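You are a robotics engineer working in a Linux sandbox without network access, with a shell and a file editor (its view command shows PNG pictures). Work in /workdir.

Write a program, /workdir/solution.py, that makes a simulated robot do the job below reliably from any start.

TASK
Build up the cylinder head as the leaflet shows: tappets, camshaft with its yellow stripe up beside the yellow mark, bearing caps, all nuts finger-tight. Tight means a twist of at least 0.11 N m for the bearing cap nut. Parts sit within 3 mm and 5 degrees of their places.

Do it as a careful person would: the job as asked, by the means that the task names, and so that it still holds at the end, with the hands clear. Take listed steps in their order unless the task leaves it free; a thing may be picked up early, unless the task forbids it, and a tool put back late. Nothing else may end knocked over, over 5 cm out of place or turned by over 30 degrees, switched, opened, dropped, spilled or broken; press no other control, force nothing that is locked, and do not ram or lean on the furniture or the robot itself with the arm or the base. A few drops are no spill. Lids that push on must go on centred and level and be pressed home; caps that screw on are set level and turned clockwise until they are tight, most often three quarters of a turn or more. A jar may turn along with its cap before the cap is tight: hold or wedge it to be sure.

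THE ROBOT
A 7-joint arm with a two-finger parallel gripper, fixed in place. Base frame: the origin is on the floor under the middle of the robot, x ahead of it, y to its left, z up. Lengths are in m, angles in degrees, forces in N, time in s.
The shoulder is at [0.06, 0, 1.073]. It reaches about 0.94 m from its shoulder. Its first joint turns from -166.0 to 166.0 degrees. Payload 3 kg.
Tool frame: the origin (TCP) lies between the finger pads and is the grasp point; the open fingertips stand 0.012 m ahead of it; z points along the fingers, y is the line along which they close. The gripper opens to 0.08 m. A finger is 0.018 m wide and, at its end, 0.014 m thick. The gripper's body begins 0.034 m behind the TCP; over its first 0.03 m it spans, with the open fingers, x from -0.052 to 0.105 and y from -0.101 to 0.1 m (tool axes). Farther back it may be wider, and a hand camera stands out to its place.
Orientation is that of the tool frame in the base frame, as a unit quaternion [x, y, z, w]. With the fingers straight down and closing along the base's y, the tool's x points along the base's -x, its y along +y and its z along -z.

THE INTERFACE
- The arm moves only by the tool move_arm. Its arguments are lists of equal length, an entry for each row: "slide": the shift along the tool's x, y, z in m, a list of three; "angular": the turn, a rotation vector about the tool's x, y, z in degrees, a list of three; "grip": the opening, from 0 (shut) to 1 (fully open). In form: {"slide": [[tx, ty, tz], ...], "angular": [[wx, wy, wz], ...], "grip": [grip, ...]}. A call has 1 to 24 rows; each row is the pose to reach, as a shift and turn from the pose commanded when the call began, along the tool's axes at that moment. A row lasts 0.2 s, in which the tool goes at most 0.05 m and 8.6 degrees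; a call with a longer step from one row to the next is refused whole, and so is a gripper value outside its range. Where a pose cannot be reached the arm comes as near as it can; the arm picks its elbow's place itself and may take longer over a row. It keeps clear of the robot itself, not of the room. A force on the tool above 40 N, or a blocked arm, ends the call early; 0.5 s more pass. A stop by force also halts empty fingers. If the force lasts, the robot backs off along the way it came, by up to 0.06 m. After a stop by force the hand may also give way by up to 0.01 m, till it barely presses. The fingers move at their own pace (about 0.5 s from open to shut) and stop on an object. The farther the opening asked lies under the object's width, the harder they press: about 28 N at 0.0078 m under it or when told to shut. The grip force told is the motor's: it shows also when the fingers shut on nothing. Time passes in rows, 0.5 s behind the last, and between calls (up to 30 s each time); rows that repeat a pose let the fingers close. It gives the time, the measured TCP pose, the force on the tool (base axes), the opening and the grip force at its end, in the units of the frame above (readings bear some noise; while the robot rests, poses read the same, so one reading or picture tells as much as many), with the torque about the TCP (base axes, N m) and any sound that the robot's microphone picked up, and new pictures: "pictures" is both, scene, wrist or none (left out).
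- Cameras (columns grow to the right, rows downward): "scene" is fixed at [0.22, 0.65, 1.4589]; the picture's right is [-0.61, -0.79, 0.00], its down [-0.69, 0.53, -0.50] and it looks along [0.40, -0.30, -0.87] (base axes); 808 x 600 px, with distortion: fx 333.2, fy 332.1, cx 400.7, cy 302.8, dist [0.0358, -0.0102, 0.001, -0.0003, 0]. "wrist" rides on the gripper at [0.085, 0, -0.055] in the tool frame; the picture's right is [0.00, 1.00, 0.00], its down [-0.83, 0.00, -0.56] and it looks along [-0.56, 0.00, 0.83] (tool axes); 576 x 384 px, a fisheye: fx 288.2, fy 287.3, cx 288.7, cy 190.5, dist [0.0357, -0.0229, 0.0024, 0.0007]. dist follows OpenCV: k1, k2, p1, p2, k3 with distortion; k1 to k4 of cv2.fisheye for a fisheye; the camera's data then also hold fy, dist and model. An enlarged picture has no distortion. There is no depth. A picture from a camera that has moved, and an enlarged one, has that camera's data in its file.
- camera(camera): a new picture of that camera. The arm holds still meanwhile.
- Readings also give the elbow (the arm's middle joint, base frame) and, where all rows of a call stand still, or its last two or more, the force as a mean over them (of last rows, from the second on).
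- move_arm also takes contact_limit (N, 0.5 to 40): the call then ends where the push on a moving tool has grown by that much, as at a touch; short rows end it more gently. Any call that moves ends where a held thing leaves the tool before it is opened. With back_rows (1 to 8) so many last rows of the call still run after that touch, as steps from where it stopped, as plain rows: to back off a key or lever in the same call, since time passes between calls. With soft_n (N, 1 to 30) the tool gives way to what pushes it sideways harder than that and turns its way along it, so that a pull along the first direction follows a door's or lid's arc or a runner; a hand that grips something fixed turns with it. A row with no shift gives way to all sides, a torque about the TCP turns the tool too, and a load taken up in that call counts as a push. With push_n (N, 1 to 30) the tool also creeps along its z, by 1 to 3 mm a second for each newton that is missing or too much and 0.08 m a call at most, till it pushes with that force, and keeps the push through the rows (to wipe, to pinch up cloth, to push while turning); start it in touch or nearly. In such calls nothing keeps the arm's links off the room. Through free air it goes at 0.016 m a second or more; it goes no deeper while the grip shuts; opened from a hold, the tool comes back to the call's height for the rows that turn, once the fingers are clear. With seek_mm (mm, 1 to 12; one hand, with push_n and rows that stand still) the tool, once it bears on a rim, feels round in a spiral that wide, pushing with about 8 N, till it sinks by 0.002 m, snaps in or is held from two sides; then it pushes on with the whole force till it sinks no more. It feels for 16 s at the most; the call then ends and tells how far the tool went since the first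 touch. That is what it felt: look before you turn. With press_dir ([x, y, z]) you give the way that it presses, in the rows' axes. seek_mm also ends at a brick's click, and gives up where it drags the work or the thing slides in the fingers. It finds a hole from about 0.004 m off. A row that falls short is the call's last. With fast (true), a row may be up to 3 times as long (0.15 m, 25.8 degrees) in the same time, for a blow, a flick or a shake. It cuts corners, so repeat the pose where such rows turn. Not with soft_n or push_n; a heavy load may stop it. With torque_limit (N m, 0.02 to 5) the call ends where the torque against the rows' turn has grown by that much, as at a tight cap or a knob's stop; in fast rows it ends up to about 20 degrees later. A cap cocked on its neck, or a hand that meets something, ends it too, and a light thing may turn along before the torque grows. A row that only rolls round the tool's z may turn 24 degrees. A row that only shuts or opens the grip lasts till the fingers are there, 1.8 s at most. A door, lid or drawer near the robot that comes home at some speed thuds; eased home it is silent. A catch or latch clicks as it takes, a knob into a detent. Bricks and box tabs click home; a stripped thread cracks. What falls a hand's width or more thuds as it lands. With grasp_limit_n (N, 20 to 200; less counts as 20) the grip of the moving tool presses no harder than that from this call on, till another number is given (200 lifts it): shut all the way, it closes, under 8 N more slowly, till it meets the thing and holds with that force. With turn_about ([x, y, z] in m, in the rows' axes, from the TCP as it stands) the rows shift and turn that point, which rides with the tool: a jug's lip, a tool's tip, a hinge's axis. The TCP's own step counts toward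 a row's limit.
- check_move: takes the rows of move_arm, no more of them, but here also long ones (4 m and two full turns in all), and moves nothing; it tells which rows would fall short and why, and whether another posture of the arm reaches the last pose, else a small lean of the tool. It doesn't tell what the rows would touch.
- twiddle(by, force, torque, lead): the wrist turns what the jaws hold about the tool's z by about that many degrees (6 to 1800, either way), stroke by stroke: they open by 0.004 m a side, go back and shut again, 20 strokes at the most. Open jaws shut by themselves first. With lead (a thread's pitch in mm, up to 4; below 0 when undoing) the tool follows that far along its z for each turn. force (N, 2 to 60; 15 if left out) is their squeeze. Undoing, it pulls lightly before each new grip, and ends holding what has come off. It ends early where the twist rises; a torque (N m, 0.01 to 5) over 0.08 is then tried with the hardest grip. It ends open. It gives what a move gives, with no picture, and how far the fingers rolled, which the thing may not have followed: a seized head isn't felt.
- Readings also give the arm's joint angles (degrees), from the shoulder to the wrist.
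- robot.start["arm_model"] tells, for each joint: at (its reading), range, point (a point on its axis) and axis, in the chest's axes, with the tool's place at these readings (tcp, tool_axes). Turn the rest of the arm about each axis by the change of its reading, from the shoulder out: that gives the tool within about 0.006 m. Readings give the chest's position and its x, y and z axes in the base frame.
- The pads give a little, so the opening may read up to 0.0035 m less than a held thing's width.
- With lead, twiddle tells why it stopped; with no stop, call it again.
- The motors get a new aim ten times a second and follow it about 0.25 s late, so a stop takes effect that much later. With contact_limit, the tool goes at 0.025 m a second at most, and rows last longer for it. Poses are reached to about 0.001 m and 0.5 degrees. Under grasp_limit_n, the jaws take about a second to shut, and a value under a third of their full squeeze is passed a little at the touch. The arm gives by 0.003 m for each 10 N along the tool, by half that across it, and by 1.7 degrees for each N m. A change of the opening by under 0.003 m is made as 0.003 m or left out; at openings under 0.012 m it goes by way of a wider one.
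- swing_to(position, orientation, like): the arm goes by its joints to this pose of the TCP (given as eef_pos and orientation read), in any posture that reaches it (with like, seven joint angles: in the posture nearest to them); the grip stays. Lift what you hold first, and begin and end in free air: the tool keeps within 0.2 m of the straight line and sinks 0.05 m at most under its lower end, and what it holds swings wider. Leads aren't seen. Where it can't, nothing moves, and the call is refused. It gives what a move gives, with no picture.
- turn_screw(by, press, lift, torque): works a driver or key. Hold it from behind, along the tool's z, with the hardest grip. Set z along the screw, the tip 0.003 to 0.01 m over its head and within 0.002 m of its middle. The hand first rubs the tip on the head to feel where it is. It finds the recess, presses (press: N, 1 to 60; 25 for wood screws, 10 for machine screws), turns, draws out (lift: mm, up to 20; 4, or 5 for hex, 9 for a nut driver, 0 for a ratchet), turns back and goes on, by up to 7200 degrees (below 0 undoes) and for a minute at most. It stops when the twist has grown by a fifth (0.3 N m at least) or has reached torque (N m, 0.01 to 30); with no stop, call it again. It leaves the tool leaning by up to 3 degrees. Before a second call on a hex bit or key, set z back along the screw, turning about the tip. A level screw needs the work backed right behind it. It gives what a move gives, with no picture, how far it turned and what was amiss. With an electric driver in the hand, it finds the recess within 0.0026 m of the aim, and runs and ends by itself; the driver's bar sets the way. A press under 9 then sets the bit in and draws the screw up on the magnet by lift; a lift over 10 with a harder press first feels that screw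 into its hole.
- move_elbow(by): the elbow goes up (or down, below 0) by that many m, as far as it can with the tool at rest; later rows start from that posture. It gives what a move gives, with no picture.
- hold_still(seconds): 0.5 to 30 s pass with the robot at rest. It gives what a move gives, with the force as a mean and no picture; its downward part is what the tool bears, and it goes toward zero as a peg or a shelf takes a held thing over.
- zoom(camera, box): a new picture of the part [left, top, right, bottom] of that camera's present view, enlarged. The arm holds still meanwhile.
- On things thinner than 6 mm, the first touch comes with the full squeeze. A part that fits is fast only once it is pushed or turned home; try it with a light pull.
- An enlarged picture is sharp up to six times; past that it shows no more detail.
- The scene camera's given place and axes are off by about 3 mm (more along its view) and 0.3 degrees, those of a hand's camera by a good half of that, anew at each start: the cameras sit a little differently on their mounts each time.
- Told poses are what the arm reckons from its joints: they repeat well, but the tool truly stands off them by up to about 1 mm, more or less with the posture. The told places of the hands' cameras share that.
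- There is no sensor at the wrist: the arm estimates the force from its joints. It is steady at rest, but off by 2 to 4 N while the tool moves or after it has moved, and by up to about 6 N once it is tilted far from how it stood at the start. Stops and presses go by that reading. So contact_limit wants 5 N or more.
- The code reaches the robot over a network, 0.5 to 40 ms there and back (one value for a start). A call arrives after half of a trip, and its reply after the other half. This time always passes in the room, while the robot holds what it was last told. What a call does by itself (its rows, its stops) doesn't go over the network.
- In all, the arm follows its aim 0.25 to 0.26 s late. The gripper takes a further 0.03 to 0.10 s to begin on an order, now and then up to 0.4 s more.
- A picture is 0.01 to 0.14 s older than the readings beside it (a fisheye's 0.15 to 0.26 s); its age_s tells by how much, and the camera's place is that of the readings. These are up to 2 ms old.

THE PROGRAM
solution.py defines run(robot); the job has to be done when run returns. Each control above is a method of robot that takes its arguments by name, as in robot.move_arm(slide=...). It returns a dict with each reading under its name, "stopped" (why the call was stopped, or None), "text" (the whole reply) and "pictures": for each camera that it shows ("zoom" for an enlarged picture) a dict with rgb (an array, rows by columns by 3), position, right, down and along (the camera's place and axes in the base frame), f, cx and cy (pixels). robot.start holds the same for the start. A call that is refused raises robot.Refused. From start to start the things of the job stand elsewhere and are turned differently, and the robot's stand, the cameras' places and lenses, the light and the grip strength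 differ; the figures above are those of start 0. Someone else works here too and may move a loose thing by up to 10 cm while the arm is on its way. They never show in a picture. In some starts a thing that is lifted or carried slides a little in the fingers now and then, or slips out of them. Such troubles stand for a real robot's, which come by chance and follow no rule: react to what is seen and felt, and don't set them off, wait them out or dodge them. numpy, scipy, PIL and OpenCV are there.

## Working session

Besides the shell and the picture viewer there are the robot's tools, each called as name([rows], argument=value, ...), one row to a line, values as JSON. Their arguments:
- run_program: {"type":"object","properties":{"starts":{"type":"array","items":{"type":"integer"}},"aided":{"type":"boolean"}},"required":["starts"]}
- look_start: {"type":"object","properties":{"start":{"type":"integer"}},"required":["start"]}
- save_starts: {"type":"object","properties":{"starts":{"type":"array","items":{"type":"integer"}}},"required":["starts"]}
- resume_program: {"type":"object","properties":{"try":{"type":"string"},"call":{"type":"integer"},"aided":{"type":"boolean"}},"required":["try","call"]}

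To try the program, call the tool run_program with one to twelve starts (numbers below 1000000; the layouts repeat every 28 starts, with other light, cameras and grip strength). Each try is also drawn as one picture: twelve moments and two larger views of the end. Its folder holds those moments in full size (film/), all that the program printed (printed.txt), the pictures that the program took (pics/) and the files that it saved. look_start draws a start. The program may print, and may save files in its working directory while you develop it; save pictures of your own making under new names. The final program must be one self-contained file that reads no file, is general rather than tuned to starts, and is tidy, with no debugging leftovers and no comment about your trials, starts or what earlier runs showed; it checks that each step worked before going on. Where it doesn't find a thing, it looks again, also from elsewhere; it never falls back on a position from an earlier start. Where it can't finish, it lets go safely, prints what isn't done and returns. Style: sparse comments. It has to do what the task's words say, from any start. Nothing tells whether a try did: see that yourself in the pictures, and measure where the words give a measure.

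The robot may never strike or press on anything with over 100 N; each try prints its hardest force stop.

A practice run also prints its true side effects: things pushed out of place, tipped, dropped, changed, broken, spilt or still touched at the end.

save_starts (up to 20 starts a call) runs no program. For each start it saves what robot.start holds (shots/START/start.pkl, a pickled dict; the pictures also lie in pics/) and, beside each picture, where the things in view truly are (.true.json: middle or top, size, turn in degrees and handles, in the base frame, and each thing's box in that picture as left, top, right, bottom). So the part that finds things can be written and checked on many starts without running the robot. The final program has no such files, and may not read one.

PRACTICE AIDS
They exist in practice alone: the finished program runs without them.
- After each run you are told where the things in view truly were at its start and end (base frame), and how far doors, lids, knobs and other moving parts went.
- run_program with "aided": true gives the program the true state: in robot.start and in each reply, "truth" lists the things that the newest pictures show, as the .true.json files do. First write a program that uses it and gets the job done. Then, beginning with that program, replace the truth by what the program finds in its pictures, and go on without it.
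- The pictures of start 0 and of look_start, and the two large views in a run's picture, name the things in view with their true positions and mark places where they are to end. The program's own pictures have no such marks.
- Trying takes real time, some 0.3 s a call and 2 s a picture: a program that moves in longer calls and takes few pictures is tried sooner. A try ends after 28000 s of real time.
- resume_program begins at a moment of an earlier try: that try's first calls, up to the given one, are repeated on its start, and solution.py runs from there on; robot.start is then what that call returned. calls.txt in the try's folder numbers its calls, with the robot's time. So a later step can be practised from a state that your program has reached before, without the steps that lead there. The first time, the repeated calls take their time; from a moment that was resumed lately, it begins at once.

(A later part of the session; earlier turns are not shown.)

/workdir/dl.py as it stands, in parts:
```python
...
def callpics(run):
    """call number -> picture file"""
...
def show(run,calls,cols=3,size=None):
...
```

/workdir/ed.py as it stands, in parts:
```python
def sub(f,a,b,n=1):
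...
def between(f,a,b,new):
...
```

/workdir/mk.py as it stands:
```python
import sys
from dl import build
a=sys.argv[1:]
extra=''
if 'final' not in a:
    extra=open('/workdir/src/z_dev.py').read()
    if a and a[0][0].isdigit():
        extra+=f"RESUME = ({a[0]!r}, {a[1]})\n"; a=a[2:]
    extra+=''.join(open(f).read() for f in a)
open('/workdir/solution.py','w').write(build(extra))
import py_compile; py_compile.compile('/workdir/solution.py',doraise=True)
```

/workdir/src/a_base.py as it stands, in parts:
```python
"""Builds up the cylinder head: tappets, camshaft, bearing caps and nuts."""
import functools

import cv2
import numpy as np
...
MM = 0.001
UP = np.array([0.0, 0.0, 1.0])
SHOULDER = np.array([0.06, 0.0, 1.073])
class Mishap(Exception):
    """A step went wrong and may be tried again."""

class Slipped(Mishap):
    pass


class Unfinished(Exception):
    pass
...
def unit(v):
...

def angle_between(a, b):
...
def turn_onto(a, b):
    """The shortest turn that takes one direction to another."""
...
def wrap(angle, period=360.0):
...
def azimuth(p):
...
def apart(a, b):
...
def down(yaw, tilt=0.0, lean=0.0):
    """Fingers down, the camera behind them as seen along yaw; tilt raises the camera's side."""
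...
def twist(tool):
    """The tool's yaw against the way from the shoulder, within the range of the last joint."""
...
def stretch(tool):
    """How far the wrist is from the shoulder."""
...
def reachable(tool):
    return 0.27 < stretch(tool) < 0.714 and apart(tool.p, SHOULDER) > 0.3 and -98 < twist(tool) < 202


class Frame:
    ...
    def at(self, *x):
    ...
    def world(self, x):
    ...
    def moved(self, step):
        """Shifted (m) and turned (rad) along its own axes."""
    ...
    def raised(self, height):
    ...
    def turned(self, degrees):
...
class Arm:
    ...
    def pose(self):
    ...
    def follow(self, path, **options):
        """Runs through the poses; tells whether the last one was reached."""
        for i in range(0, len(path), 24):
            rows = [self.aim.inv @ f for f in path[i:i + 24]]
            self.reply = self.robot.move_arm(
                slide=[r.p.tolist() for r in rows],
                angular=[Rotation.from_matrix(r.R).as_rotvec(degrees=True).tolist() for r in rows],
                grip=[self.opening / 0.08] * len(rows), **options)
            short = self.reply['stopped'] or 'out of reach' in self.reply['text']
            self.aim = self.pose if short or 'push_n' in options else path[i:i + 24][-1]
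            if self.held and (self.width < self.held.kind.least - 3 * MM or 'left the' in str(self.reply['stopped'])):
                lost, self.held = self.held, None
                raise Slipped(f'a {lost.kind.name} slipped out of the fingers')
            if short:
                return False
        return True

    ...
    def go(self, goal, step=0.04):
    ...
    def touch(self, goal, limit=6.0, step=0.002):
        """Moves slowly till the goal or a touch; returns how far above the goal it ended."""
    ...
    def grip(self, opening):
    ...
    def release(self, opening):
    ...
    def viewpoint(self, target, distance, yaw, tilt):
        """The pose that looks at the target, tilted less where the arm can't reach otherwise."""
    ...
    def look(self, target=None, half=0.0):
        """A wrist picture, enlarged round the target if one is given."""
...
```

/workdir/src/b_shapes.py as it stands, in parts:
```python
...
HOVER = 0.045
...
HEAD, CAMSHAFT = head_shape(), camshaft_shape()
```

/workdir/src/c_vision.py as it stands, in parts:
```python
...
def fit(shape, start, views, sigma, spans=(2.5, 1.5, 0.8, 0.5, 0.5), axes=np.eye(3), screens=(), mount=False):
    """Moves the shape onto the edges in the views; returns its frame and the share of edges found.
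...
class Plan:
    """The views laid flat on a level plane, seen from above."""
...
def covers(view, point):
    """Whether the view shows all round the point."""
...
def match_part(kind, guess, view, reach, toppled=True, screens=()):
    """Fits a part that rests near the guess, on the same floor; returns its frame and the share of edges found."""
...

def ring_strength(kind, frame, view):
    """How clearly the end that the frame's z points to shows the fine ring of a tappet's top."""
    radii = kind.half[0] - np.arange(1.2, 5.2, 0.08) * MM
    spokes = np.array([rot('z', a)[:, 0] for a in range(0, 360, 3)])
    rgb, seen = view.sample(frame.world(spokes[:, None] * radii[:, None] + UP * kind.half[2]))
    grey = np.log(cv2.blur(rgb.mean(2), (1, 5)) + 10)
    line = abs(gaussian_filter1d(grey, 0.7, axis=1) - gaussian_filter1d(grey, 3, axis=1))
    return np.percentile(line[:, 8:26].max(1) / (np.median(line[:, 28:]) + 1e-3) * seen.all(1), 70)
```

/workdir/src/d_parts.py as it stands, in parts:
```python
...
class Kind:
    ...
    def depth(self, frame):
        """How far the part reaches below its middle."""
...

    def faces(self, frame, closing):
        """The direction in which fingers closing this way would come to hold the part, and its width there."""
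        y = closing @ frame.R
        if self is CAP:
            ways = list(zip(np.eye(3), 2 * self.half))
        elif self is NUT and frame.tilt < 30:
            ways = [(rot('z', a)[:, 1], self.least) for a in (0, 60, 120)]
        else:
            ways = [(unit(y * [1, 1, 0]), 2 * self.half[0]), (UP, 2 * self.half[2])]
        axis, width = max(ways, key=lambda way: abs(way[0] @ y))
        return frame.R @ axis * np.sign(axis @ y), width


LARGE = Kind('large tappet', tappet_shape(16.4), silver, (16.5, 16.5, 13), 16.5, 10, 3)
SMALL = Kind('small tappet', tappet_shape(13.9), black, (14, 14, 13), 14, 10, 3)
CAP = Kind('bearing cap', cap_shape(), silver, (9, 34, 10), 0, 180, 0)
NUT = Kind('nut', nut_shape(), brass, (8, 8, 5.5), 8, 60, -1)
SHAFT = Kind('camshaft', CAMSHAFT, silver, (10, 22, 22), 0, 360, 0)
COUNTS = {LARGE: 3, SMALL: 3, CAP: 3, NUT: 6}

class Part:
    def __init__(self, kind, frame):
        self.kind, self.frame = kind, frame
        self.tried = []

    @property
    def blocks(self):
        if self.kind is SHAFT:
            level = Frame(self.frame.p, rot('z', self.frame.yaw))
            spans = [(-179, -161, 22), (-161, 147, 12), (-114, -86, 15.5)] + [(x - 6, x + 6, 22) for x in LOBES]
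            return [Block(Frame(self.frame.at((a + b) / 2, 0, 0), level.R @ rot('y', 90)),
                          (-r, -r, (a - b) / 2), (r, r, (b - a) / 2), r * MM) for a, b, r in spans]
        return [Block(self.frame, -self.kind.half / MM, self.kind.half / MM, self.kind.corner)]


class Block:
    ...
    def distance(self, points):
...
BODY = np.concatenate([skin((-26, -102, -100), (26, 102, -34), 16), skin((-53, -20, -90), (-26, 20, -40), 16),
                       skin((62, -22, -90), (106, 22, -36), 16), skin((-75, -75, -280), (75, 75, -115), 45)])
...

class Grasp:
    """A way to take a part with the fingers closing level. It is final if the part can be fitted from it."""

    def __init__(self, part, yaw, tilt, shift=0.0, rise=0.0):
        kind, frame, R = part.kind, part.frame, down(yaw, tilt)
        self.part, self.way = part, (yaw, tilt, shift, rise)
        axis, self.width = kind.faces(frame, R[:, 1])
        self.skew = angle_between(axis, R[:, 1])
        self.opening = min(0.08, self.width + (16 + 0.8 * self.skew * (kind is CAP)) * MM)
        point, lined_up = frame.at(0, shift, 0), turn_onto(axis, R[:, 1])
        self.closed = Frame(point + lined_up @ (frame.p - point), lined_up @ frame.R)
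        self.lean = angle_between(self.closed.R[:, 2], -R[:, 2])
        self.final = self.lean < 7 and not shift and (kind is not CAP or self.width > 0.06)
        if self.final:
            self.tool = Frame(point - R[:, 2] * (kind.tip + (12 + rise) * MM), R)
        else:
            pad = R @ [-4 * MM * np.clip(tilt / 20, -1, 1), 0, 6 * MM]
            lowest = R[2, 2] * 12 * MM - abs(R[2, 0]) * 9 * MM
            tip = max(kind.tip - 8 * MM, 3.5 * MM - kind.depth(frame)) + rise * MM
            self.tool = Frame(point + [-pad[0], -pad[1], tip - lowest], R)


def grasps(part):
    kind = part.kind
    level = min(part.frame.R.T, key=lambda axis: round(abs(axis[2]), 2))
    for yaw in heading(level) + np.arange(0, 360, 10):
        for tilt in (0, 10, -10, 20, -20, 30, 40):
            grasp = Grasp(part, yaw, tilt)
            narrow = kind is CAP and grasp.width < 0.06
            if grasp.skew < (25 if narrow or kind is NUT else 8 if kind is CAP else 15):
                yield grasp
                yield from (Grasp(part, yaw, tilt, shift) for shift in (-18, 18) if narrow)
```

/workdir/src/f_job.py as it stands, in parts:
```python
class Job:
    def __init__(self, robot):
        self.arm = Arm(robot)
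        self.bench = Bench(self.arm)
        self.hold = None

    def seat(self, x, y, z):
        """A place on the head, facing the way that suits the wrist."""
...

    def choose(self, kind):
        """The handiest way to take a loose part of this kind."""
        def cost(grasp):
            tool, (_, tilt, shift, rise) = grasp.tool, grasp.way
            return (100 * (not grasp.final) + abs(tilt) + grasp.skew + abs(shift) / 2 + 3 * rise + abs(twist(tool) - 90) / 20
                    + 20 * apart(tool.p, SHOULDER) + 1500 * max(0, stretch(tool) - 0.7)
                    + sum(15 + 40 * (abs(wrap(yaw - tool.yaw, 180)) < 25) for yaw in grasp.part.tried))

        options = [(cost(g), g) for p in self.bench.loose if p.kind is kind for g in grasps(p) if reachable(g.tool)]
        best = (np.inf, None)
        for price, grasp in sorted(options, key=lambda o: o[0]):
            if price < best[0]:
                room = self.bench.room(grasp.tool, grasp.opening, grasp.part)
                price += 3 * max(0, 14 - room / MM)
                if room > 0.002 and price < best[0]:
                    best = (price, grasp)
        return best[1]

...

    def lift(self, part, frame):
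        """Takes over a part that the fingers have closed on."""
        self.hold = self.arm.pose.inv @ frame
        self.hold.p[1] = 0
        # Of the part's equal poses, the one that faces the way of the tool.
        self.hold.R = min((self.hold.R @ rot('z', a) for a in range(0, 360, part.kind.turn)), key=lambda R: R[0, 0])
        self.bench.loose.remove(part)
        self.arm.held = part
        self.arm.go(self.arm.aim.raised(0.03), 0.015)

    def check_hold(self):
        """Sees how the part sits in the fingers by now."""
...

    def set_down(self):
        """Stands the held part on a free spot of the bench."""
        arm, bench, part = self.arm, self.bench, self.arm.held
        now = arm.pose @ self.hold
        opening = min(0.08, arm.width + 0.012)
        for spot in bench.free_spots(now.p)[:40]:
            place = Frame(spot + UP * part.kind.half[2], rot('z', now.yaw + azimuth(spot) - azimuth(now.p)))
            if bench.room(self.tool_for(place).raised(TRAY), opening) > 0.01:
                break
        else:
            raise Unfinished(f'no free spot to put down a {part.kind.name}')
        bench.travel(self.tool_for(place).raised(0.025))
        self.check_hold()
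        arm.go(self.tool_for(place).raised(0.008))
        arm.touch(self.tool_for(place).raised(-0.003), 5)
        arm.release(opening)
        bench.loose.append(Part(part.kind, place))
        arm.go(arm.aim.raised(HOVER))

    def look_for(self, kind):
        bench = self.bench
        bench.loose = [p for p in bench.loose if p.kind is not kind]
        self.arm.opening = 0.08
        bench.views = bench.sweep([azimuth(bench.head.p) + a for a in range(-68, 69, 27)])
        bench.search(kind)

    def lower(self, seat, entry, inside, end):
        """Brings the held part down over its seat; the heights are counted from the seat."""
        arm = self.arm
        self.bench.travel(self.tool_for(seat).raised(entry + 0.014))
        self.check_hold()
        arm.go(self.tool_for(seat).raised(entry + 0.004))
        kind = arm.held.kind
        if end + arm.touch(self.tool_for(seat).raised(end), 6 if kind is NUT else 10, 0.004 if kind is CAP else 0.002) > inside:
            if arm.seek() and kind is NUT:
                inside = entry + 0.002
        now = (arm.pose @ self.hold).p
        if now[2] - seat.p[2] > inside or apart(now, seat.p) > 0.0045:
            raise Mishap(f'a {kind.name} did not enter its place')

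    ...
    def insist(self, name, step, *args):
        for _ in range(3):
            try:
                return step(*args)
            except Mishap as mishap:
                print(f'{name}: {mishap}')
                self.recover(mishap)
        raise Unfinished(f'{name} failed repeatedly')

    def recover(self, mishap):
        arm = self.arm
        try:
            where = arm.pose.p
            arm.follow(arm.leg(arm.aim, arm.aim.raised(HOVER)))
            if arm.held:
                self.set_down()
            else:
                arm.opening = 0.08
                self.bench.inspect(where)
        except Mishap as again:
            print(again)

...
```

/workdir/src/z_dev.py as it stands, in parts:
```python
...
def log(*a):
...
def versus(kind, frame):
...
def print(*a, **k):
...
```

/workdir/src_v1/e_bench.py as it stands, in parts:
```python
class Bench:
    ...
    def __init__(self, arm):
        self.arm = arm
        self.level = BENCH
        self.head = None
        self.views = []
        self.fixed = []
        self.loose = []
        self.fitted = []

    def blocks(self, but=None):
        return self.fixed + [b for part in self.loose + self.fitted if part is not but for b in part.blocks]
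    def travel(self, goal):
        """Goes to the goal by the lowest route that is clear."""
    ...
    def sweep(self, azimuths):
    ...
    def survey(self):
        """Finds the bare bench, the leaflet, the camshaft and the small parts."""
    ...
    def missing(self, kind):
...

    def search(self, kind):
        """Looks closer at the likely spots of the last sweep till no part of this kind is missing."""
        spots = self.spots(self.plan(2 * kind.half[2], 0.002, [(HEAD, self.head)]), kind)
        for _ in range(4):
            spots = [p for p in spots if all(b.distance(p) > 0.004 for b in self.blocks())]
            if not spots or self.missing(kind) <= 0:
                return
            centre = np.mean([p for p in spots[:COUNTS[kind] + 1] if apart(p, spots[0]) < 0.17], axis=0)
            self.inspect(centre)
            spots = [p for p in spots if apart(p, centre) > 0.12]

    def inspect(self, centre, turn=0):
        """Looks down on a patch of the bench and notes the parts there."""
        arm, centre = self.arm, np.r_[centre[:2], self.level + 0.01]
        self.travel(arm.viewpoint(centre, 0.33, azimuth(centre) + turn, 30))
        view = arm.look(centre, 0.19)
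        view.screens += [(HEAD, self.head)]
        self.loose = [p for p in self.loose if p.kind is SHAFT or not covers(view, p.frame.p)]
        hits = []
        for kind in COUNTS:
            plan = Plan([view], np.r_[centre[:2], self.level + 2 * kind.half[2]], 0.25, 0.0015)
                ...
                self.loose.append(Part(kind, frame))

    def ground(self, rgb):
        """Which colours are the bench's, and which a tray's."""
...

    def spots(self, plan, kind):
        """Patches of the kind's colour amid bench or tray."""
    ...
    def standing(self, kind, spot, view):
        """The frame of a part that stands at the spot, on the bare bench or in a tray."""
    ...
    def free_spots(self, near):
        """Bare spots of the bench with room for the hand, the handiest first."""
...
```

```bash
cd /workdir && cp -r src src_v2 && cat ed.py && python3 - <<'E'
from ed import *
sub('a',"return 0.27 < stretch(tool)","return 0.235 < stretch(tool)")
between('d',"class Part:","    @property\n    def blocks",'''class Part:
    def __init__(self, kind, frame):
        self.kind, self.frame = kind, frame

''')
between('d',"class Grasp:","def grasps(part):",'''TILTS = np.arange(-24, 51, 2)
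UPS = np.array([down(0, tilt)[2] for tilt in TILTS])


class Grasp:
    """A way to take a part with the fingers closing level. It is final if the part can be fitted from it."""

    def __init__(self, part, yaw, tilt, shift=0.0):
        kind, frame, R = part.kind, part.frame, down(yaw, tilt)
        self.part, self.tilt, self.shift = part, tilt, shift
        axis, self.width = kind.faces(frame, R[:, 1])
        self.skew = angle_between(axis, R[:, 1])
        self.opening = min(0.08, self.width + (16 + 0.8 * self.skew * (kind is CAP)) * MM)
        point, lined_up = frame.at(0, shift, 0), turn_onto(axis, R[:, 1])
        self.closed = Frame(point + lined_up @ (frame.p - point), lined_up @ frame.R)
        top = self.closed.R[:, 2] @ R
        self.askew = angle_between(UPS, top).min()
        self.final = angle_between(top, -UP) < 7 and not shift and (kind is not CAP or self.width > 0.06)
        if self.final:
            self.tool = Frame(point - R[:, 2] * (kind.tip + 12 * MM), R)
        else:
            pad = R @ [-4 * MM * np.clip(tilt / 20, -1, 1), 0, 6 * MM]
            lowest = R[2, 2] * 12 * MM - abs(R[2, 0]) * 9 * MM
            tip = max(kind.tip - 8 * MM, 3.5 * MM - kind.depth(frame))
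            self.tool = Frame(point + [-pad[0], -pad[1], tip - lowest], R)


''')
sub('d','''    def faces(self''','''    def settled(self, frame):
        """How the part comes to rest when it is let go just over its floor."""
        top = frame.R[:, 2]
        goal = UP if frame.tilt < 45 else -UP if frame.tilt > 135 else unit(top * [1, 1, 0])
        rest = Frame(frame.p, turn_onto(top, goal) @ frame.R)
        return rest.raised(self.depth(rest) - self.depth(frame))

    def faces(self''')

# bench
sub('e',"        self.fitted = []\n","        self.fitted = []\n        self.mistaken = []\n")
sub('e','''    def search(self, kind):''','''    def on_head(self, part):
        return self.fixed[0].distance(part.frame.p) < 0.08 and part.frame.p[2] > self.head.p[2] - 0.01

    def screens(self, but=None):
        return [(HEAD, self.head)] + [(p.kind.shape, p.frame) for p in self.loose + self.fitted if p is not but]

    def search(self, kind, toppled=False):''')
sub('e',"            self.inspect(centre)\n","            self.inspect(centre, [kind] * toppled)\n")
between('e',"    def inspect(","    def ground(",'''    def inspect(self, centre, toppled=(), turn=0):
        """Looks down on a patch of the bench and notes the parts there; the toppled kinds may lie any way up."""
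        arm, centre = self.arm, np.r_[centre[:2], self.level + 0.01]
        self.travel(arm.viewpoint(centre, 0.33, azimuth(centre) + turn, 30))
        view = arm.look(centre, 0.19)
        before, hand = self.loose, view.screens
        self.loose = [p for p in before if p.kind is SHAFT or self.on_head(p) or not covers(view, p.frame.p)]
        toppled = {*toppled, *(p.kind for p in before if p not in self.loose and p.frame.tilt > 20)}
        for kinds, any_way, least in ((COUNTS, False, 0.5), (toppled, True, 0.45)):
            view.screens, hits = hand + self.screens(), []
            for kind in [kind for kind in kinds if self.missing(kind) > 0]:
                plan = Plan([view], np.r_[centre[:2], self.level + 2 * kind.half[2]], 0.25, 0.0015)
                for spot in self.spots(plan, kind)[:self.missing(kind) + 6]:
                    hits.append((kind, *match_part(kind, self.standing(kind, spot, view), view, 0.012 + 0.006 * any_way, any_way)))
            for kind, frame, share in sorted(hits, key=lambda hit: -hit[2]):
                if (share > least and self.missing(kind) > 0 and all(b.distance(frame.p) > 0.003 for b in self.blocks())
                        and all(p.kind is not kind or apart(p.frame.p, frame.p) > 0.005 for p in self.mistaken)):
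                    self.loose.append(Part(kind, frame))

    def examine(self, part):
        """Looks closely at a loose part and notes how it lies; forgets it if it isn't there."""
        kind, guess = part.kind, part.frame
        view = self.arm.look(guess.p, kind.size + 0.014)
        near = [(shape, place) for shape, place in self.screens(part) if shape in (HEAD, CAMSHAFT) or apart(place.p, guess.p) < 0.07]
        frame, share = match_part(kind, guess, view, 0.01, screens=near)
        if share < 0.6:
            leaning = [fit(kind.shape, f, [view], (3, 3, 3, 10, 10, 10), screens=near) for f in (frame, guess)]
            frame, share = max([(f, s - 0.06) for f, s in leaning] + [(frame, share)], key=lambda f: f[1])
        if share < 0.48:
            self.loose.remove(part)
            self.mistaken.append(part)
            return False
        part.frame = right_way_up(kind, frame, guess, view) if kind in (LARGE, SMALL) else frame
        return True

''')
sub('c','''def ring_strength(''','''def right_way_up(kind, frame, guess, view):
    """A tappet's outline is the same either way up; the end that is in view tells."""
    sight = unit(view.eye.p - frame.p)
    near, far = sorted([frame, frame.moved(np.r_[0, 0, 0, np.pi, 0, 0])], key=lambda f: -f.R[:, 2] @ sight)
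    if near.R[:, 2] @ sight > 0.4:
        return near if ring_strength(kind, near, view) > 9 else far
    return max(near, far, key=lambda f: f.R[:, 2] @ guess.R[:, 2])


def ring_strength(''')

# job
sub('f',"        self.hold = None\n","        self.hold = None\n        self.missed = []\n")
between('f',"    def choose(","    def lift(",'''    def choose(self, parts, hand=None):
        """The handiest way to take one of the parts, keeping near the hand's pose if that is given."""
        bench = self.bench

        def cost(grasp):
            tool = grasp.tool
            return ((not grasp.final) * (100 + 2.5 * grasp.askew) + abs(grasp.tilt) + grasp.skew + abs(grasp.shift) / 2
                    + (abs(twist(tool) - twist(hand)) / 4 if hand else abs(twist(tool) - 90) / 20)
                    + 20 * apart(tool.p, SHOULDER) + 1500 * max(0, stretch(tool) - 0.7) - 1000 * bench.on_head(grasp.part)
                    + sum(15 + 80 * (abs(wrap(f.yaw - tool.yaw, 180)) < 25) for f in self.missed if apart(f.p, tool.p) < 0.015))

        best = (np.inf, None)
        for price, grasp in sorted([(cost(g), g) for p in parts for g in grasps(p) if reachable(g.tool)], key=lambda o: o[0]):
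            if price >= best[0]:
                break
            room = bench.room(grasp.tool, grasp.opening, grasp.part)
            price += 3 * max(0, 14 - room / MM) + 400 * (room < 0.002)
            if room > -0.003 and price < best[0] and bench.room(grasp.poised, grasp.opening, grasp.part) > 0.002:
                best = (price, grasp)
        return best[1]

    def take(self, kind):
        """Picks up a part of this kind so that it can be fitted, putting it right on the bench first if need be."""
        arm, bench = self.arm, self.bench
        for attempt in range(12):
            grasp = self.choose([p for p in bench.loose if p.kind is kind])
            if grasp is None:
                self.look_for(kind)
                continue
            part, hover, arm.opening = grasp.part, grasp.tool.raised(HOVER), grasp.opening
            bench.travel(hover)
            if not bench.examine(part):
                bench.inspect(part.frame.p, [kind], 60 * (attempt % 3))
                continue
            grasp = self.choose([part], hover)
            if grasp and abs(twist(grasp.tool) - twist(hover)) < 35 and angle_between(grasp.tool.R[:, 2], hover.R[:, 2]) < 25:
                self.close_on(grasp)
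                if grasp.final:
                    return
                self.set_down()
        raise Unfinished(f'no {kind.name} could be taken')

    def close_on(self, grasp):
        arm, part = self.arm, grasp.part
        arm.opening = grasp.opening
        self.missed.append(grasp.tool)
        arm.go(grasp.poised)
        if arm.touch(grasp.tool, step=0.004) > 0.005:
            raise Mishap(f'the fingers met something above a {part.kind.name}')
        if not arm.grip(0) or not -3.5 * MM < arm.width - grasp.width < (3.5 if part.kind is NUT else 1.5) * MM:
            arm.grip(grasp.opening)
            raise Mishap(f'the fingers missed a {part.kind.name}')
        self.missed.pop()
        self.lift(part, grasp.closed.turned(30 * (grasp.final and part.kind is NUT and arm.width > 13.5 * MM)))

''')
sub('d',"            self.tool = Frame(point + [-pad[0], -pad[1], tip - lowest], R)\n","            self.tool = Frame(point + [-pad[0], -pad[1], tip - lowest], R)\n        self.poised = self.tool.raised(kind.depth(frame) + 0.012)\n")
between('f',"    def set_down(","    def lower(",'''    def set_down(self):
        """Puts the held part on a free spot of the bench, turned as near to upright as the wrist allows."""
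        arm, bench, part = self.arm, self.bench, self.arm.held
        opening = min(0.08, arm.width + 0.012)
        tilt = TILTS[np.argmin(angle_between(UPS, self.hold.R[:, 2]) + 0.2 * angle_between(UPS, arm.pose.R[2]))]

        def lowest(spot, turn):
            """The pose in which the part rests on the spot, or as near above it as the hand's body allows."""
            R = down(azimuth(spot) + turn, tilt)
            tool = Frame(spot - R @ self.hold.p, R).raised(part.kind.depth(Frame(spot, R @ self.hold.R)))
            return tool.raised(max(0, bench.level + 0.007 - tool.world(BODY)[:, 2].min()))

        for spot, turn in itertools.product(bench.free_spots(arm.pose.p)[:40], (twist(arm.aim), 170, 90, 0)):
            if stretch(lowest(spot, turn)) < 0.69 and bench.room(lowest(spot, turn).raised(0.009), opening) > 0.015:
                break
        else:
            raise Unfinished(f'no free spot to put down a {part.kind.name}')
        bench.travel(lowest(spot, turn).raised(0.025))
        self.check_hold()
        arm.go(lowest(spot, turn).raised(0.008))
        arm.touch(lowest(spot, turn).raised(-0.002), 5)
        arm.release(opening)
        place = Frame(spot, arm.pose.R @ self.hold.R)
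        part.frame = part.kind.settled(place.raised(part.kind.depth(place)))
        bench.loose.append(part)
        arm.go(arm.aim.raised(HOVER))

    def look_for(self, kind):
        bench = self.bench
        bench.loose, bench.mistaken = [p for p in bench.loose if p.kind is not kind], []
        self.arm.opening = 0.08
        bench.views = bench.sweep([azimuth(bench.head.p) + a for a in range(-68, 69, 27)])
        bench.search(kind, toppled=True)

''')
sub('a',"import functools\n","import functools\nimport itertools\n")
sub('a','''class Slipped(Mishap):
    pass
''','''class Slipped(Mishap):
    def __init__(self, kind):
        super().__init__(f'a {kind.name} slipped out of the fingers')
        self.kind = kind
''')
sub('a',"raise Slipped(f'a {lost.kind.name} slipped out of the fingers')","raise Slipped(lost.kind)")
sub('f',"                self.bench.inspect(where)\n","                self.bench.inspect(where, [mishap.kind] if isinstance(mishap, Slipped) and mishap.kind is not SHAFT else [])\n")
sub('f',"        for _ in range(3):\n            try:","        for _ in range(5):\n            try:")
E
grep -n "covers(view" src/*.py | head; cat noscrew.py; grep -n STEP runs/028_start1[67]/log.txt
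```

```text
def sub(f,a,b,n=1):
    f='/workdir/src/'+[x for x in __import__('os').listdir('/workdir/src') if x[0]==f][0]
    s=open(f).read(); assert s.count(a)>=1,(f,a); open(f,'w').write(s.replace(a,b) if n==0 else s.replace(a,b,n))
def between(f,a,b,new):
    f='/workdir/src/'+[x for x in __import__('os').listdir('/workdir/src') if x[0]==f][0]
    s=open(f).read(); i=s.index(a); j=s.index(b,i+1) if b else len(s); open(f,'w').write(s[:i]+new+s[j:])
src/c_vision.py:160:def covers(view, point):
src/e_bench.py:136:        self.loose = [p for p in before if p.kind is SHAFT or self.on_head(p) or not covers(view, p.frame.p)]

Job.screw = lambda self, seat, nut: None
_confirm = Job.confirm
Job.confirm = lambda self, kind, seat, entry: self.bench.fitted.append(Part(NUT, seat.raised(0.007))) if kind is NUT else _confirm(self, kind, seat, entry)
runs/028_start16/log.txt:56:[33 77s] STEP 0 large tappet ['large tappet', -129] call 33
runs/028_start16/log.txt:79:[47 104s] STEP 1 large tappet ['large tappet', -29] call 47
runs/028_start16/log.txt:101:[60 125s] STEP 2 large tappet ['large tappet', 71] call 60
runs/028_start16/log.txt:140:[85 168s] STEP 3 small tappet ['small tappet', -71] call 85
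runs/028_start16/log.txt:162:[98 189s] STEP 4 small tappet ['small tappet', 29] call 98
runs/028_start16/log.txt:201:[123 229s] STEP 5 small tappet ['small tappet', 129] call 123
runs/028_start17/log.txt:81:[39 88s] STEP 0 large tappet ['large tappet', -129] call 39
runs/028_start17/log.txt:103:[52 116s] STEP 1 large tappet ['large tappet', -29] call 52
runs/028_start17/log.txt:125:[65 135s] STEP 2 large tappet ['large tappet', 71] call 65
runs/028_start17/log.txt:166:[92 182s] STEP 3 small tappet ['small tappet', -71] call 92
runs/028_start17/log.txt:188:[105 202s] STEP 4 small tappet ['small tappet', 29] call 105
runs/028_start17/log.txt:211:[119 226s] STEP 5 small tappet ['small tappet', 129] call 119
runs/028_start17/log.txt:251:[145 270s] STEP 6 camshaft () call 145
runs/028_start17/log.txt:286:[166 305s] STEP 7 bearing cap [0] call 166
runs/028_start17/log.txt:444:[241 468s] STEP 8 bearing cap [-100] call 241
runs/028_start17/log.txt:466:[254 487s] STEP 9 bearing cap [100] call 254
```

```bash
cd /workdir && python3 - <<'E'
from ed import *
sub('e',"        before, hand = self.loose, view.screens\n","        before, hand = self.loose, view.screens\n        view.screens = hand + [(HEAD, self.head)]\n")
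E
cat > x2.py <<'E'

_rs = ring_strength
def ring_strength(kind, frame, view):
    v = _rs(kind, frame, view)
    log('RING', kind.name, round(float(v), 1), 'cos', round(frame.R[:, 2] @ unit(view.eye.p - frame.p), 2), versus(kind, frame))
    return v
_grasps = grasps
_rwu = right_way_up
def keep(kind, frame, guess, view):
    _rwu(kind, frame, guess, view)
    return max(frame, frame.moved(np.r_[0, 0, 0, np.pi, 0, 0]), key=lambda f: f.R[:, 2] @ guess.R[:, 2])
def topple(self, kind, times):
    global grasps, right_way_up
    arm, bench = self.arm, self.bench
    part = self.choose([p for p in bench.loose if p.kind is kind]).part
    UPS[:] *= -1
    grasps = lambda p: (g for g in _grasps(p) if not g.final)
    right_way_up = keep
    for i in range(times + 1):
        grasp = self.choose([part])
        hover, arm.opening = grasp.tool.raised(HOVER), grasp.opening
        bench.travel(hover)
        log('EXAMINE', bench.examine(part), 'tilt', part.frame.tilt, 'grasp', grasp.tilt, grasp.askew, twist(grasp.tool))
        if i == times: break
        self.close_on(self.choose([part], hover))
        self.set_down()
    UPS[:] *= -1
    grasps, right_way_up = _grasps, _rwu
def _jr(self):
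    self.bench.survey()
    for kind in (LARGE, SMALL, CAP, NUT):
        try:
            topple(self, kind, 2)
        except Mishap as m:
            print(m); UPS[:] = abs(UPS[:, 2:]) / UPS[:, 2:] * -UPS
Job.run = _jr
E
python3 mk.py 028_start17 39 x2.py
```

```text
(no output)
```

resume_program(try="028_start17", call=39, aided=true)

```text
start 17: the program ran to its end; ended at 242 s after 88 calls; force stops 0; side effects: ch cap is still touched; picture: runs/031_start17/film.png
truly, at the start (base frame, m): large silver tappet middle [0.05, 0.722, 0.757], turned -34.0 degrees; small black tappet middle [0.109, 0.682, 0.757], turned -34.0 degrees; large silver tappet middle [0.147, 0.739, 0.757], turned -34.0 degrees; small black tappet middle [0.087, 0.779, 0.757], turned -34.0 degrees; large silver tappet middle [0.125, 0.835, 0.757], turned -34.0 degrees; small black tappet middle [0.185, 0.795, 0.757], turned -34.0 degrees; camshaft middle [0.237, 0.438, 0.769], turned -49.0 degrees; bearing cap middle [0.521, 0.345, 0.754], turned -37.0 degrees; bearing cap middle [0.563, 0.311, 0.754], turned -42.0 degrees; bearing cap middle [0.605, 0.277, 0.754], turned -38.0 degrees; bearing cap nut middle [0.471, 0.283, 0.749], turned -39.0 degrees; bearing cap nut middle [0.44, 0.244, 0.749], turned -30.0 degrees; bearing cap nut middle [0.513, 0.249, 0.749], turned -22.0 degrees; bearing cap nut middle [0.482, 0.21, 0.749], turned -13.0 degrees; bearing cap nut middle [0.555, 0.215, 0.749], turned -5.0 degrees; bearing cap nut middle [0.524, 0.176, 0.749], turned 4.0 degrees
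truly, at the end (base frame, m): large silver tappet middle [0.045, 0.593, 0.753], turned 146.0 degrees; small black tappet middle [0.703, 0.184, 0.753], turned 174.0 degrees; large silver tappet middle [0.147, 0.739, 0.757], turned -34.0 degrees; small black tappet middle [0.087, 0.779, 0.757], turned -34.0 degrees; large silver tappet middle [0.125, 0.835, 0.757], turned -34.0 degrees; small black tappet middle [0.185, 0.795, 0.757], turned -34.0 degrees; camshaft middle [0.237, 0.438, 0.769], turned -49.0 degrees; bearing cap middle [0.521, 0.345, 0.754], turned -37.0 degrees; bearing cap middle [0.563, 0.311, 0.754], turned -42.0 degrees; bearing cap middle [0.594, 0.053, 0.75], turned -65.0 degrees; bearing cap nut middle [0.471, 0.283, 0.749], turned -39.0 degrees; bearing cap nut middle [0.44, 0.244, 0.749], turned -30.0 degrees; bearing cap nut middle [0.513, 0.249, 0.749], turned -22.0 degrees; bearing cap nut middle [0.482, 0.21, 0.749], turned -13.0 degrees; bearing cap nut middle [0.585, 0.07, 0.745], turned -8.0 degrees; bearing cap tray middle [0.53, 0.269, 0.746], turned -39.0 degrees
the fingers missed a bearing cap
the fingers met something above a nut
real 141 cpu 6 loose 14 fitted 0
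```

```bash
cd /workdir && grep -v "  mv\|   zoom" runs/031_start17/log.txt | cut -c1-220; cat sh.py; python3 - <<'E'
from dl import *
m=callpics('031_start17'); print(sorted(m))
show('031_start17',sorted(m)[1:13],4,384)
E
```

```text
[40 0s]    camera
[42 94s] fit large tappet [49.8, 722.5, 756.6] yaw 0.00 tilt 0.0 moved [0.1, -0.1, 0.0] [0.0, 0.0, 0.0] share 0.7 err [-0.2, 0.5, -0.4] yaw 4.0 true tilt 0
[42 94s] RING large tappet 22.5 cos 0.62 err [-0.2, 0.5, -0.4] yaw 4.0 true tilt 0
[42 94s] EXAMINE True tilt 0.0 grasp -20 110.0 9.15716183326208
[48 105s] TILTED large silver tappet [0.046, 0.592, 0.785] 73.0 70
[48 105s] fit large tappet [46.8, 592.9, 786.0] yaw -178.31 tilt 68.7 moved [0.6, -0.3, -0.5] [0.0, -1.4, -0.0] share 0.8 err [0.8, 0.9, 1.0] yaw -1.3 true tilt 70
[48 105s] fit large tappet [46.8, 592.9, 785.8] yaw -178.31 tilt 68.6 moved [2.8, -0.2, -2.3] [0.0, -1.4, 0.0] share 0.79 err [0.8, 0.9, 0.8] yaw -1.3 true tilt 70
[48 105s] fit large tappet [46.8, 592.9, 785.7] yaw -178.31 tilt 68.6 moved [5.0, -0.2, -4.2] [0.0, -1.4, -0.0] share 0.77 err [0.8, 0.9, 0.7] yaw -1.3 true tilt 70
[48 105s] fit large tappet [47.1, 592.9, 785.7] yaw -178.27 tilt 70.0 moved [-0.0, -0.0, 0.4] [0.0, 0.0, 0.0] share 0.7 err [1.1, 0.9, 0.7] yaw -1.3 true tilt 70
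[54 115s] TILTED large silver tappet [0.037, 0.593, 0.757] 92.0 90
[54 115s] fit large tappet [36.4, 592.7, 756.1] yaw 1.70 tilt 90.0 moved [-2.8, -0.4, 0.0] [0.0, -0.0, 1.7] share 0.7 err [-0.6, -0.3, -0.9] yaw -0.3 true tilt 90
[54 115s] RING large tappet 15.7 cos 0.81 err [-0.6, -0.3, -0.9] yaw -0.3 true tilt 90
[54 115s] EXAMINE True tilt 90.00000000000001 grasp -20 19.999999999887788 99.85858655170478
[60 126s] TILTED large silver tappet [0.046, 0.593, 0.785] 144.0 160
[60 126s] fit large tappet [46.7, 593.4, 785.0] yaw -169.61 tilt 160.2 moved [0.6, -0.2, -0.1] [-0.0, 0.1, 0.0] share 0.84 err [0.7, 0.4, -0.0] yaw -3.6 true tilt 160
[60 126s] fit large tappet [46.7, 593.4, 784.8] yaw -169.61 tilt 160.2 moved [2.7, -0.2, -2.0] [0.0, 0.1, 0.0] share 0.84 err [0.7, 0.4, -0.2] yaw -3.6 true tilt 160
[60 126s] fit large tappet [46.0, 593.2, 782.7] yaw -169.61 tilt 160.8 moved [2.9, -0.1, -3.1] [-0.0, 0.8, -0.0] share 0.65 err [-0.0, 0.2, -2.3] yaw -3.6 true tilt 160
[60 126s] fit large tappet [46.7, 593.4, 785.0] yaw -169.61 tilt 160.0 moved [0.1, 0.0, -0.0] [0.0, 0.0, 0.0] share 0.84 err [0.7, 0.4, 0.0] yaw -3.6 true tilt 160
[66 135s] TILTED large silver tappet [0.045, 0.593, 0.753] 146.0 180
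[66 135s] fit large tappet [45.7, 592.8, 752.6] yaw 0.00 tilt 0.0 moved [0.5, -0.3, 0.0] [0.0, 0.0, 0.0] share 0.67 err [0.7, -0.2, -0.4] yaw 4.0 true tilt 180
[66 135s] RING large tappet 74.2 cos 0.77 err [0.7, -0.2, -0.4] yaw 4.0 true tilt 180
[66 135s] EXAMINE True tilt 180.0 grasp 0 0.0 99.0646471467175
[68 139s] fit small tappet [109.5, 682.5, 756.6] yaw 0.00 tilt 0.0 moved [0.0, -0.3, 0.0] [0.0, 0.0, 0.0] share 0.74 err [0.5, 0.5, -0.4] yaw 4.0 true tilt 0
[68 139s] RING small tappet 91.8 cos 0.61 err [0.5, 0.5, -0.4] yaw 4.0 true tilt 0
[68 139s] EXAMINE True tilt 0.0 grasp -20 110.0 104.00223430458368
[75 152s] TILTED small black tappet [0.707, 0.181, 0.785] -131.0 70
[75 152s] fit small tappet [707.9, 180.4, 786.0] yaw 120.47 tilt 68.3 moved [0.9, -0.2, -0.8] [0.0, -1.5, -0.0] share 0.79 err [0.9, -0.6, 1.0] yaw 1.5 true tilt 70
[75 152s] fit small tappet [707.9, 180.4, 785.7] yaw 120.47 tilt 68.3 moved [2.9, -0.2, -2.6] [0.0, -1.6, -0.0] share 0.77 err [0.9, -0.6, 0.7] yaw 1.5 true tilt 70
[75 152s] fit small tappet [707.9, 180.4, 785.5] yaw 120.47 tilt 68.3 moved [5.1, -0.2, -4.4] [0.0, -1.6, -0.0] share 0.76 err [0.9, -0.6, 0.5] yaw 1.5 true tilt 70
[75 152s] fit small tappet [707.9, 180.6, 786.3] yaw 120.55 tilt 69.8 moved [0.1, -0.1, -0.3] [0.0, 0.0, 0.0] share 0.59 err [0.9, -0.4, 1.3] yaw 1.5 true tilt 70
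[81 162s] TILTED small black tappet [0.703, 0.18, 0.754] -150.0 90
[81 162s] fit small tappet [703.6, 180.4, 753.6] yaw 119.69 tilt 90.0 moved [-0.0, 0.8, 0.0] [-0.0, -0.0, -0.3] share 0.69 err [0.6, 0.4, -0.4] yaw -0.3 true tilt 90
[81 162s] RING small tappet 13.1 cos 0.8 err [0.6, 0.4, -0.4] yaw -0.3 true tilt 90
[81 162s] EXAMINE True tilt 90.0 grasp -20 19.99999999988972 103.53912560545268
[87 173s] TILTED small black tappet [0.706, 0.178, 0.784] 172.0 160
[87 173s] fit small tappet [706.7, 177.6, 785.1] yaw 119.12 tilt 160.6 moved [0.5, -0.4, -0.6] [0.0, 0.8, 0.0] share 0.76 err [0.7, -0.4, 1.1] yaw -2.9 true tilt 160
[87 173s] fit small tappet [706.3, 178.4, 782.5] yaw 119.13 tilt 161.4 moved [0.2, -0.4, -1.5] [-0.0, 1.6, -0.0] share 0.69 err [0.3, 0.4, -1.5] yaw -2.9 true tilt 160
[87 173s] fit small tappet [706.0, 178.3, 781.0] yaw 119.12 tilt 160.0 moved [1.3, -0.1, -2.4] [0.0, 0.2, 0.0] share 0.57 err [0.0, 0.3, -3.0] yaw -2.9 true tilt 160
[87 173s] fit small tappet [706.7, 177.6, 785.0] yaw 119.12 tilt 159.8 moved [-0.1, -0.0, 0.1] [0.0, 0.0, 0.0] share 0.79 err [0.7, -0.4, 1.0] yaw -2.9 true tilt 160
[93 182s] TILTED small black tappet [0.703, 0.184, 0.753] 174.0 180
[93 182s] fit small tappet [702.9, 183.7, 752.6] yaw 0.00 tilt 0.0 moved [0.7, -0.3, 0.0] [0.0, 0.0, 0.0] share 0.68 err [-0.1, -0.3, -0.4] yaw -4.0 true tilt 180
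[93 182s] fit small tappet [703.4, 182.8, 753.6] yaw 118.70 tilt 90.0 moved [-0.2, -1.3, 0.0] [-0.0, 0.0, -1.3] share 0.45 err [0.4, -1.2, 0.6] yaw 4.7 true tilt 180
[93 182s] RING small tappet 28.5 cos 0.74 err [-0.1, -0.3, -0.4] yaw -4.0 true tilt 180
[93 182s] EXAMINE True tilt 180.0 grasp 0 1.2224178295571348e-05 93.80933419911105
[95 187s] fit bearing cap [606.2, 277.6, 753.6] yaw 142.19 tilt 0.0 moved [0.2, 1.1, 0.0] [0.0, 0.0, 2.2] share 0.61 err [1.2, 0.6, -0.4] yaw 0.2 true tilt 0
[95 187s] fit bearing cap [605.9, 277.5, 753.6] yaw -38.02 tilt 180.0 moved [-0.0, 1.0, 0.0] [0.0, 0.0, 2.0] share 0.53 err [0.9, 0.5, -0.4] yaw -0.0 true tilt 0
[95 187s] EXAMINE True tilt 0.0 grasp -20 110.0 24.810850311568203
[101 198s] TILTED bearing cap [0.612, 0.068, 0.8] -58.0 70
[101 198s] fit bearing cap [612.4, 68.0, 800.3] yaw 122.18 tilt 70.1 moved [0.6, -0.1, -0.6] [-0.0, 0.0, 0.0] share 0.71 err [0.4, -0.0, 0.3] yaw 0.2 true tilt 70
[101 198s] fit bearing cap [612.5, 68.1, 799.7] yaw 122.18 tilt 70.1 moved [2.3, -0.2, -2.2] [0.0, -0.0, -0.0] share 0.64 err [0.5, 0.1, -0.3] yaw 0.2 true tilt 70
[101 198s] fit bearing cap [613.1, 68.5, 796.1] yaw 122.18 tilt 69.6 moved [1.4, -0.1, -2.4] [0.0, -0.6, -0.0] share 0.49 err [1.1, 0.5, -3.9] yaw 0.2 true tilt 70
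[101 198s] fit bearing cap [612.4, 68.0, 800.3] yaw 122.18 tilt 70.1 moved [0.0, 0.0, -0.0] [0.0, 0.0, 0.0] share 0.71 err [0.4, -0.0, 0.3] yaw 0.2 true tilt 70
[107 207s] fit bearing cap [601.4, 61.5, 752.0] yaw 121.45 tilt 2.4 moved [-2.5, -1.4, 2.4] [-2.2, 1.0, -0.1] share 0.45 err [10.4, 6.5, 2.0] yaw 0.5 true tilt 0
[107 207s] fit bearing cap [612.1, 66.8, 775.6] yaw 121.47 tilt 95.2 moved [0.4, -1.3, 2.0] [1.7, 7.2, 0.1] share 0.19 err [21.1, 11.8, 25.6] yaw 0.5 true tilt 0
[107 207s] EXAMINE False tilt 90.00000000010967 grasp -20 19.999999999890445 24.46780679710409
[111 215s] PRINT the fingers missed a bearing cap
[113 219s] fit nut [524.3, 176.3, 749.1] yaw 34.30 tilt 0.0 moved [-0.1, -0.5, 0.0] [0.0, 0.0, 4.3] share 0.82 err [0.3, 0.3, 0.1] yaw 0.3 true tilt 0
[113 219s] EXAMINE True tilt 0.0 grasp -20 110.0 71.3659470184028
[119 229s] TILTED bearing cap nut [0.587, 0.079, 0.783] -8.0 70
[119 229s] fit nut [587.2, 79.0, 783.2] yaw 81.81 tilt 69.7 moved [0.2, -0.3, -0.7] [-0.0, -0.2, 0.0] share 0.79 err [0.2, -0.0, 0.2] yaw -0.2 true tilt 70
[119 229s] fit nut [587.2, 78.9, 781.7] yaw 81.82 tilt 71.5 moved [1.5, -0.3, -1.5] [-0.0, 1.6, 0.0] share 0.68 err [0.2, -0.1, -1.3] yaw -0.2 true tilt 70
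[119 229s] fit nut [587.0, 78.6, 776.6] yaw 81.82 tilt 70.8 moved [0.0, -0.2, 0.1] [0.0, 0.9, -0.0] share 0.4 err [0.0, -0.4, -6.4] yaw -0.2 true tilt 70
[119 229s] fit nut [587.2, 79.0, 783.4] yaw 81.81 tilt 70.0 moved [0.1, 0.0, -0.1] [0.0, 0.0, 0.0] share 0.78 err [0.2, -0.0, 0.4] yaw -0.2 true tilt 70
[125 239s] fit nut [585.1, 68.7, 745.9] yaw 23.33 tilt 2.6 moved [-0.3, -1.0, 0.8] [1.1, 2.4, 0.5] share 0.29 err [0.1, -1.3, 0.9] yaw 1.3 true tilt 0
[125 239s] fit nut [588.2, 77.2, 746.0] yaw 141.04 tilt 89.1 moved [1.5, -0.9, -1.6] [1.3, 1.8, -8.8] share 0.15 err [3.2, 7.2, 1.0] yaw -1.0 true tilt 0
[125 239s] EXAMINE False tilt 90.00000000011023 grasp -20 19.999999999889738 73.05076700099039
[127 242s] PRINT the fingers met something above a nut
import sys
from dl import *
run=glob.glob(f'/workdir/runs/{sys.argv[1]}*')[0].split('/')[-1]
cs=[int(x) for x in sys.argv[2:]]
show(run,cs,min(len(cs),4),None if len(cs)<3 else 384)
[39, 40, 42, 48, 54, 60, 66, 68, 75, 81, 87, 93, 95, 101, 107, 113, 119, 125]
```

View /workdir/v/a.png

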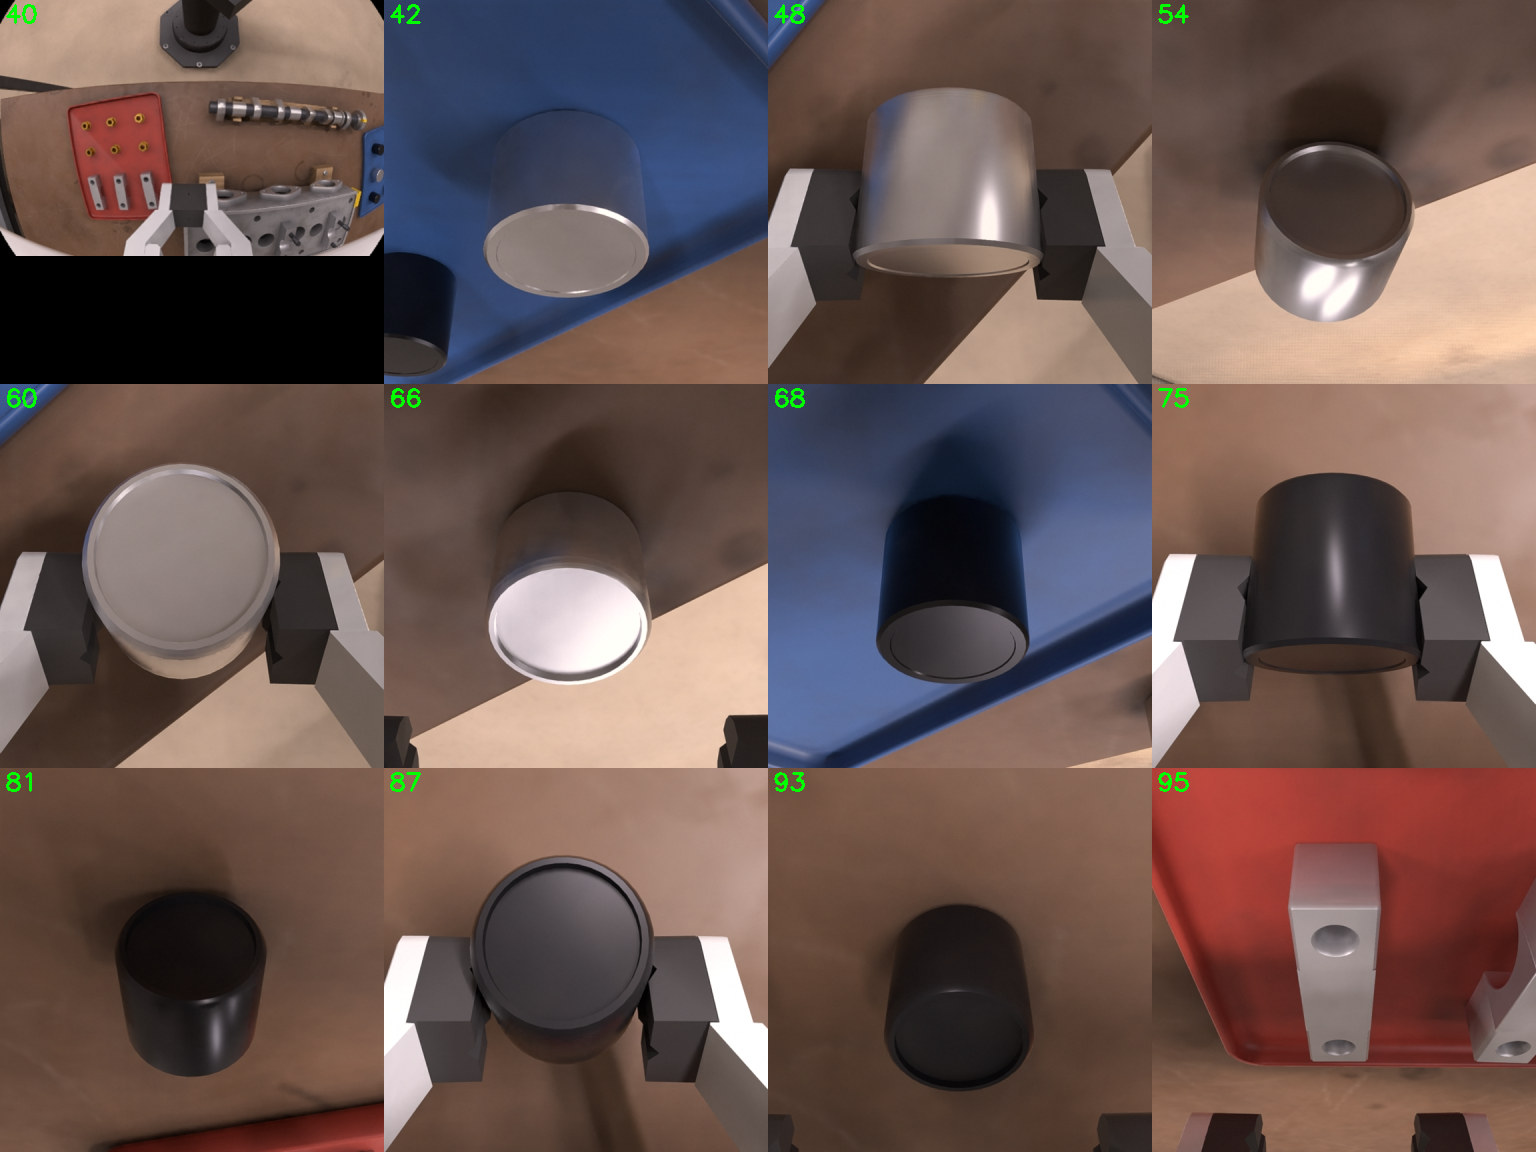

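```bash
cd /workdir && python3 sh.py 031 101 107 119 125; sed -n '/^\[101 /,/^\[107 /p;/^\[119 /,/^\[125 /p' runs/031_start17/log.txt | grep " mv" | cut -c1-260
```

```text
[102 199s]   mv 3  [0.6184, 0.0731, 0.7827] F [0.9, 0.1, -1.5] Mz -0.18 w 0.0179 27.8 j7 -22.8 elb 1.17  
[103 201s]   mv 6 {'contact_limit': 5} [0.6189, 0.0729, 0.7758] F [0.4, 0.5, -0.7] Mz -0.02 w 0.0179 28.2 j7 -22.4 elb 1.16 STOP stopped in row 6: the force on the tool changed by as much as was asked; the commanded pos 
[104 202s]   mv 3  [0.6189, 0.0729, 0.7758] F [0.3, 0.6, -0.8] Mz -0.02 w 0.0299 0.1 j7 -22.4 elb 1.16  
[105 203s]   mv 4  [0.6186, 0.073, 0.8205] F [1.0, 0.7, -3.0] Mz -0.18 w 0.0299 0.1 j7 -22.9 elb 1.19  
[106 207s]   mv 17  [0.6127, 0.069, 0.8253] F [1.1, 1.5, 2.6] Mz -0.11 w 0.0338 0.1 j7 -72.1 elb 1.33  
[120 231s]   mv 3  [0.5893, 0.0906, 0.7701] F [0.9, 0.3, -0.2] Mz -0.31 w 0.0124 28.0 j7 -33.2 elb 1.25  
[121 232s]   mv 7 {'contact_limit': 5} [0.5884, 0.0899, 0.759] F [0.2, 0.0, -0.9] Mz -0.11 w 0.0124 27.9 j7 -32.7 elb 1.24  
[122 234s]   mv 3  [0.5884, 0.0899, 0.759] F [0.2, 0.0, -0.7] Mz -0.11 w 0.0245 0.0 j7 -32.7 elb 1.24  
[123 235s]   mv 4  [0.5879, 0.0899, 0.8049] F [0.1, -0.9, -0.6] Mz -0.45 w 0.0245 0.0 j7 -34.6 elb 1.27  
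[124 239s]   mv 19  [0.587, 0.0799, 0.8016] F [1.0, 0.1, 1.1] Mz 0.02 w 0.0325 0.0 j7 -116.3 elb 1.32  
```

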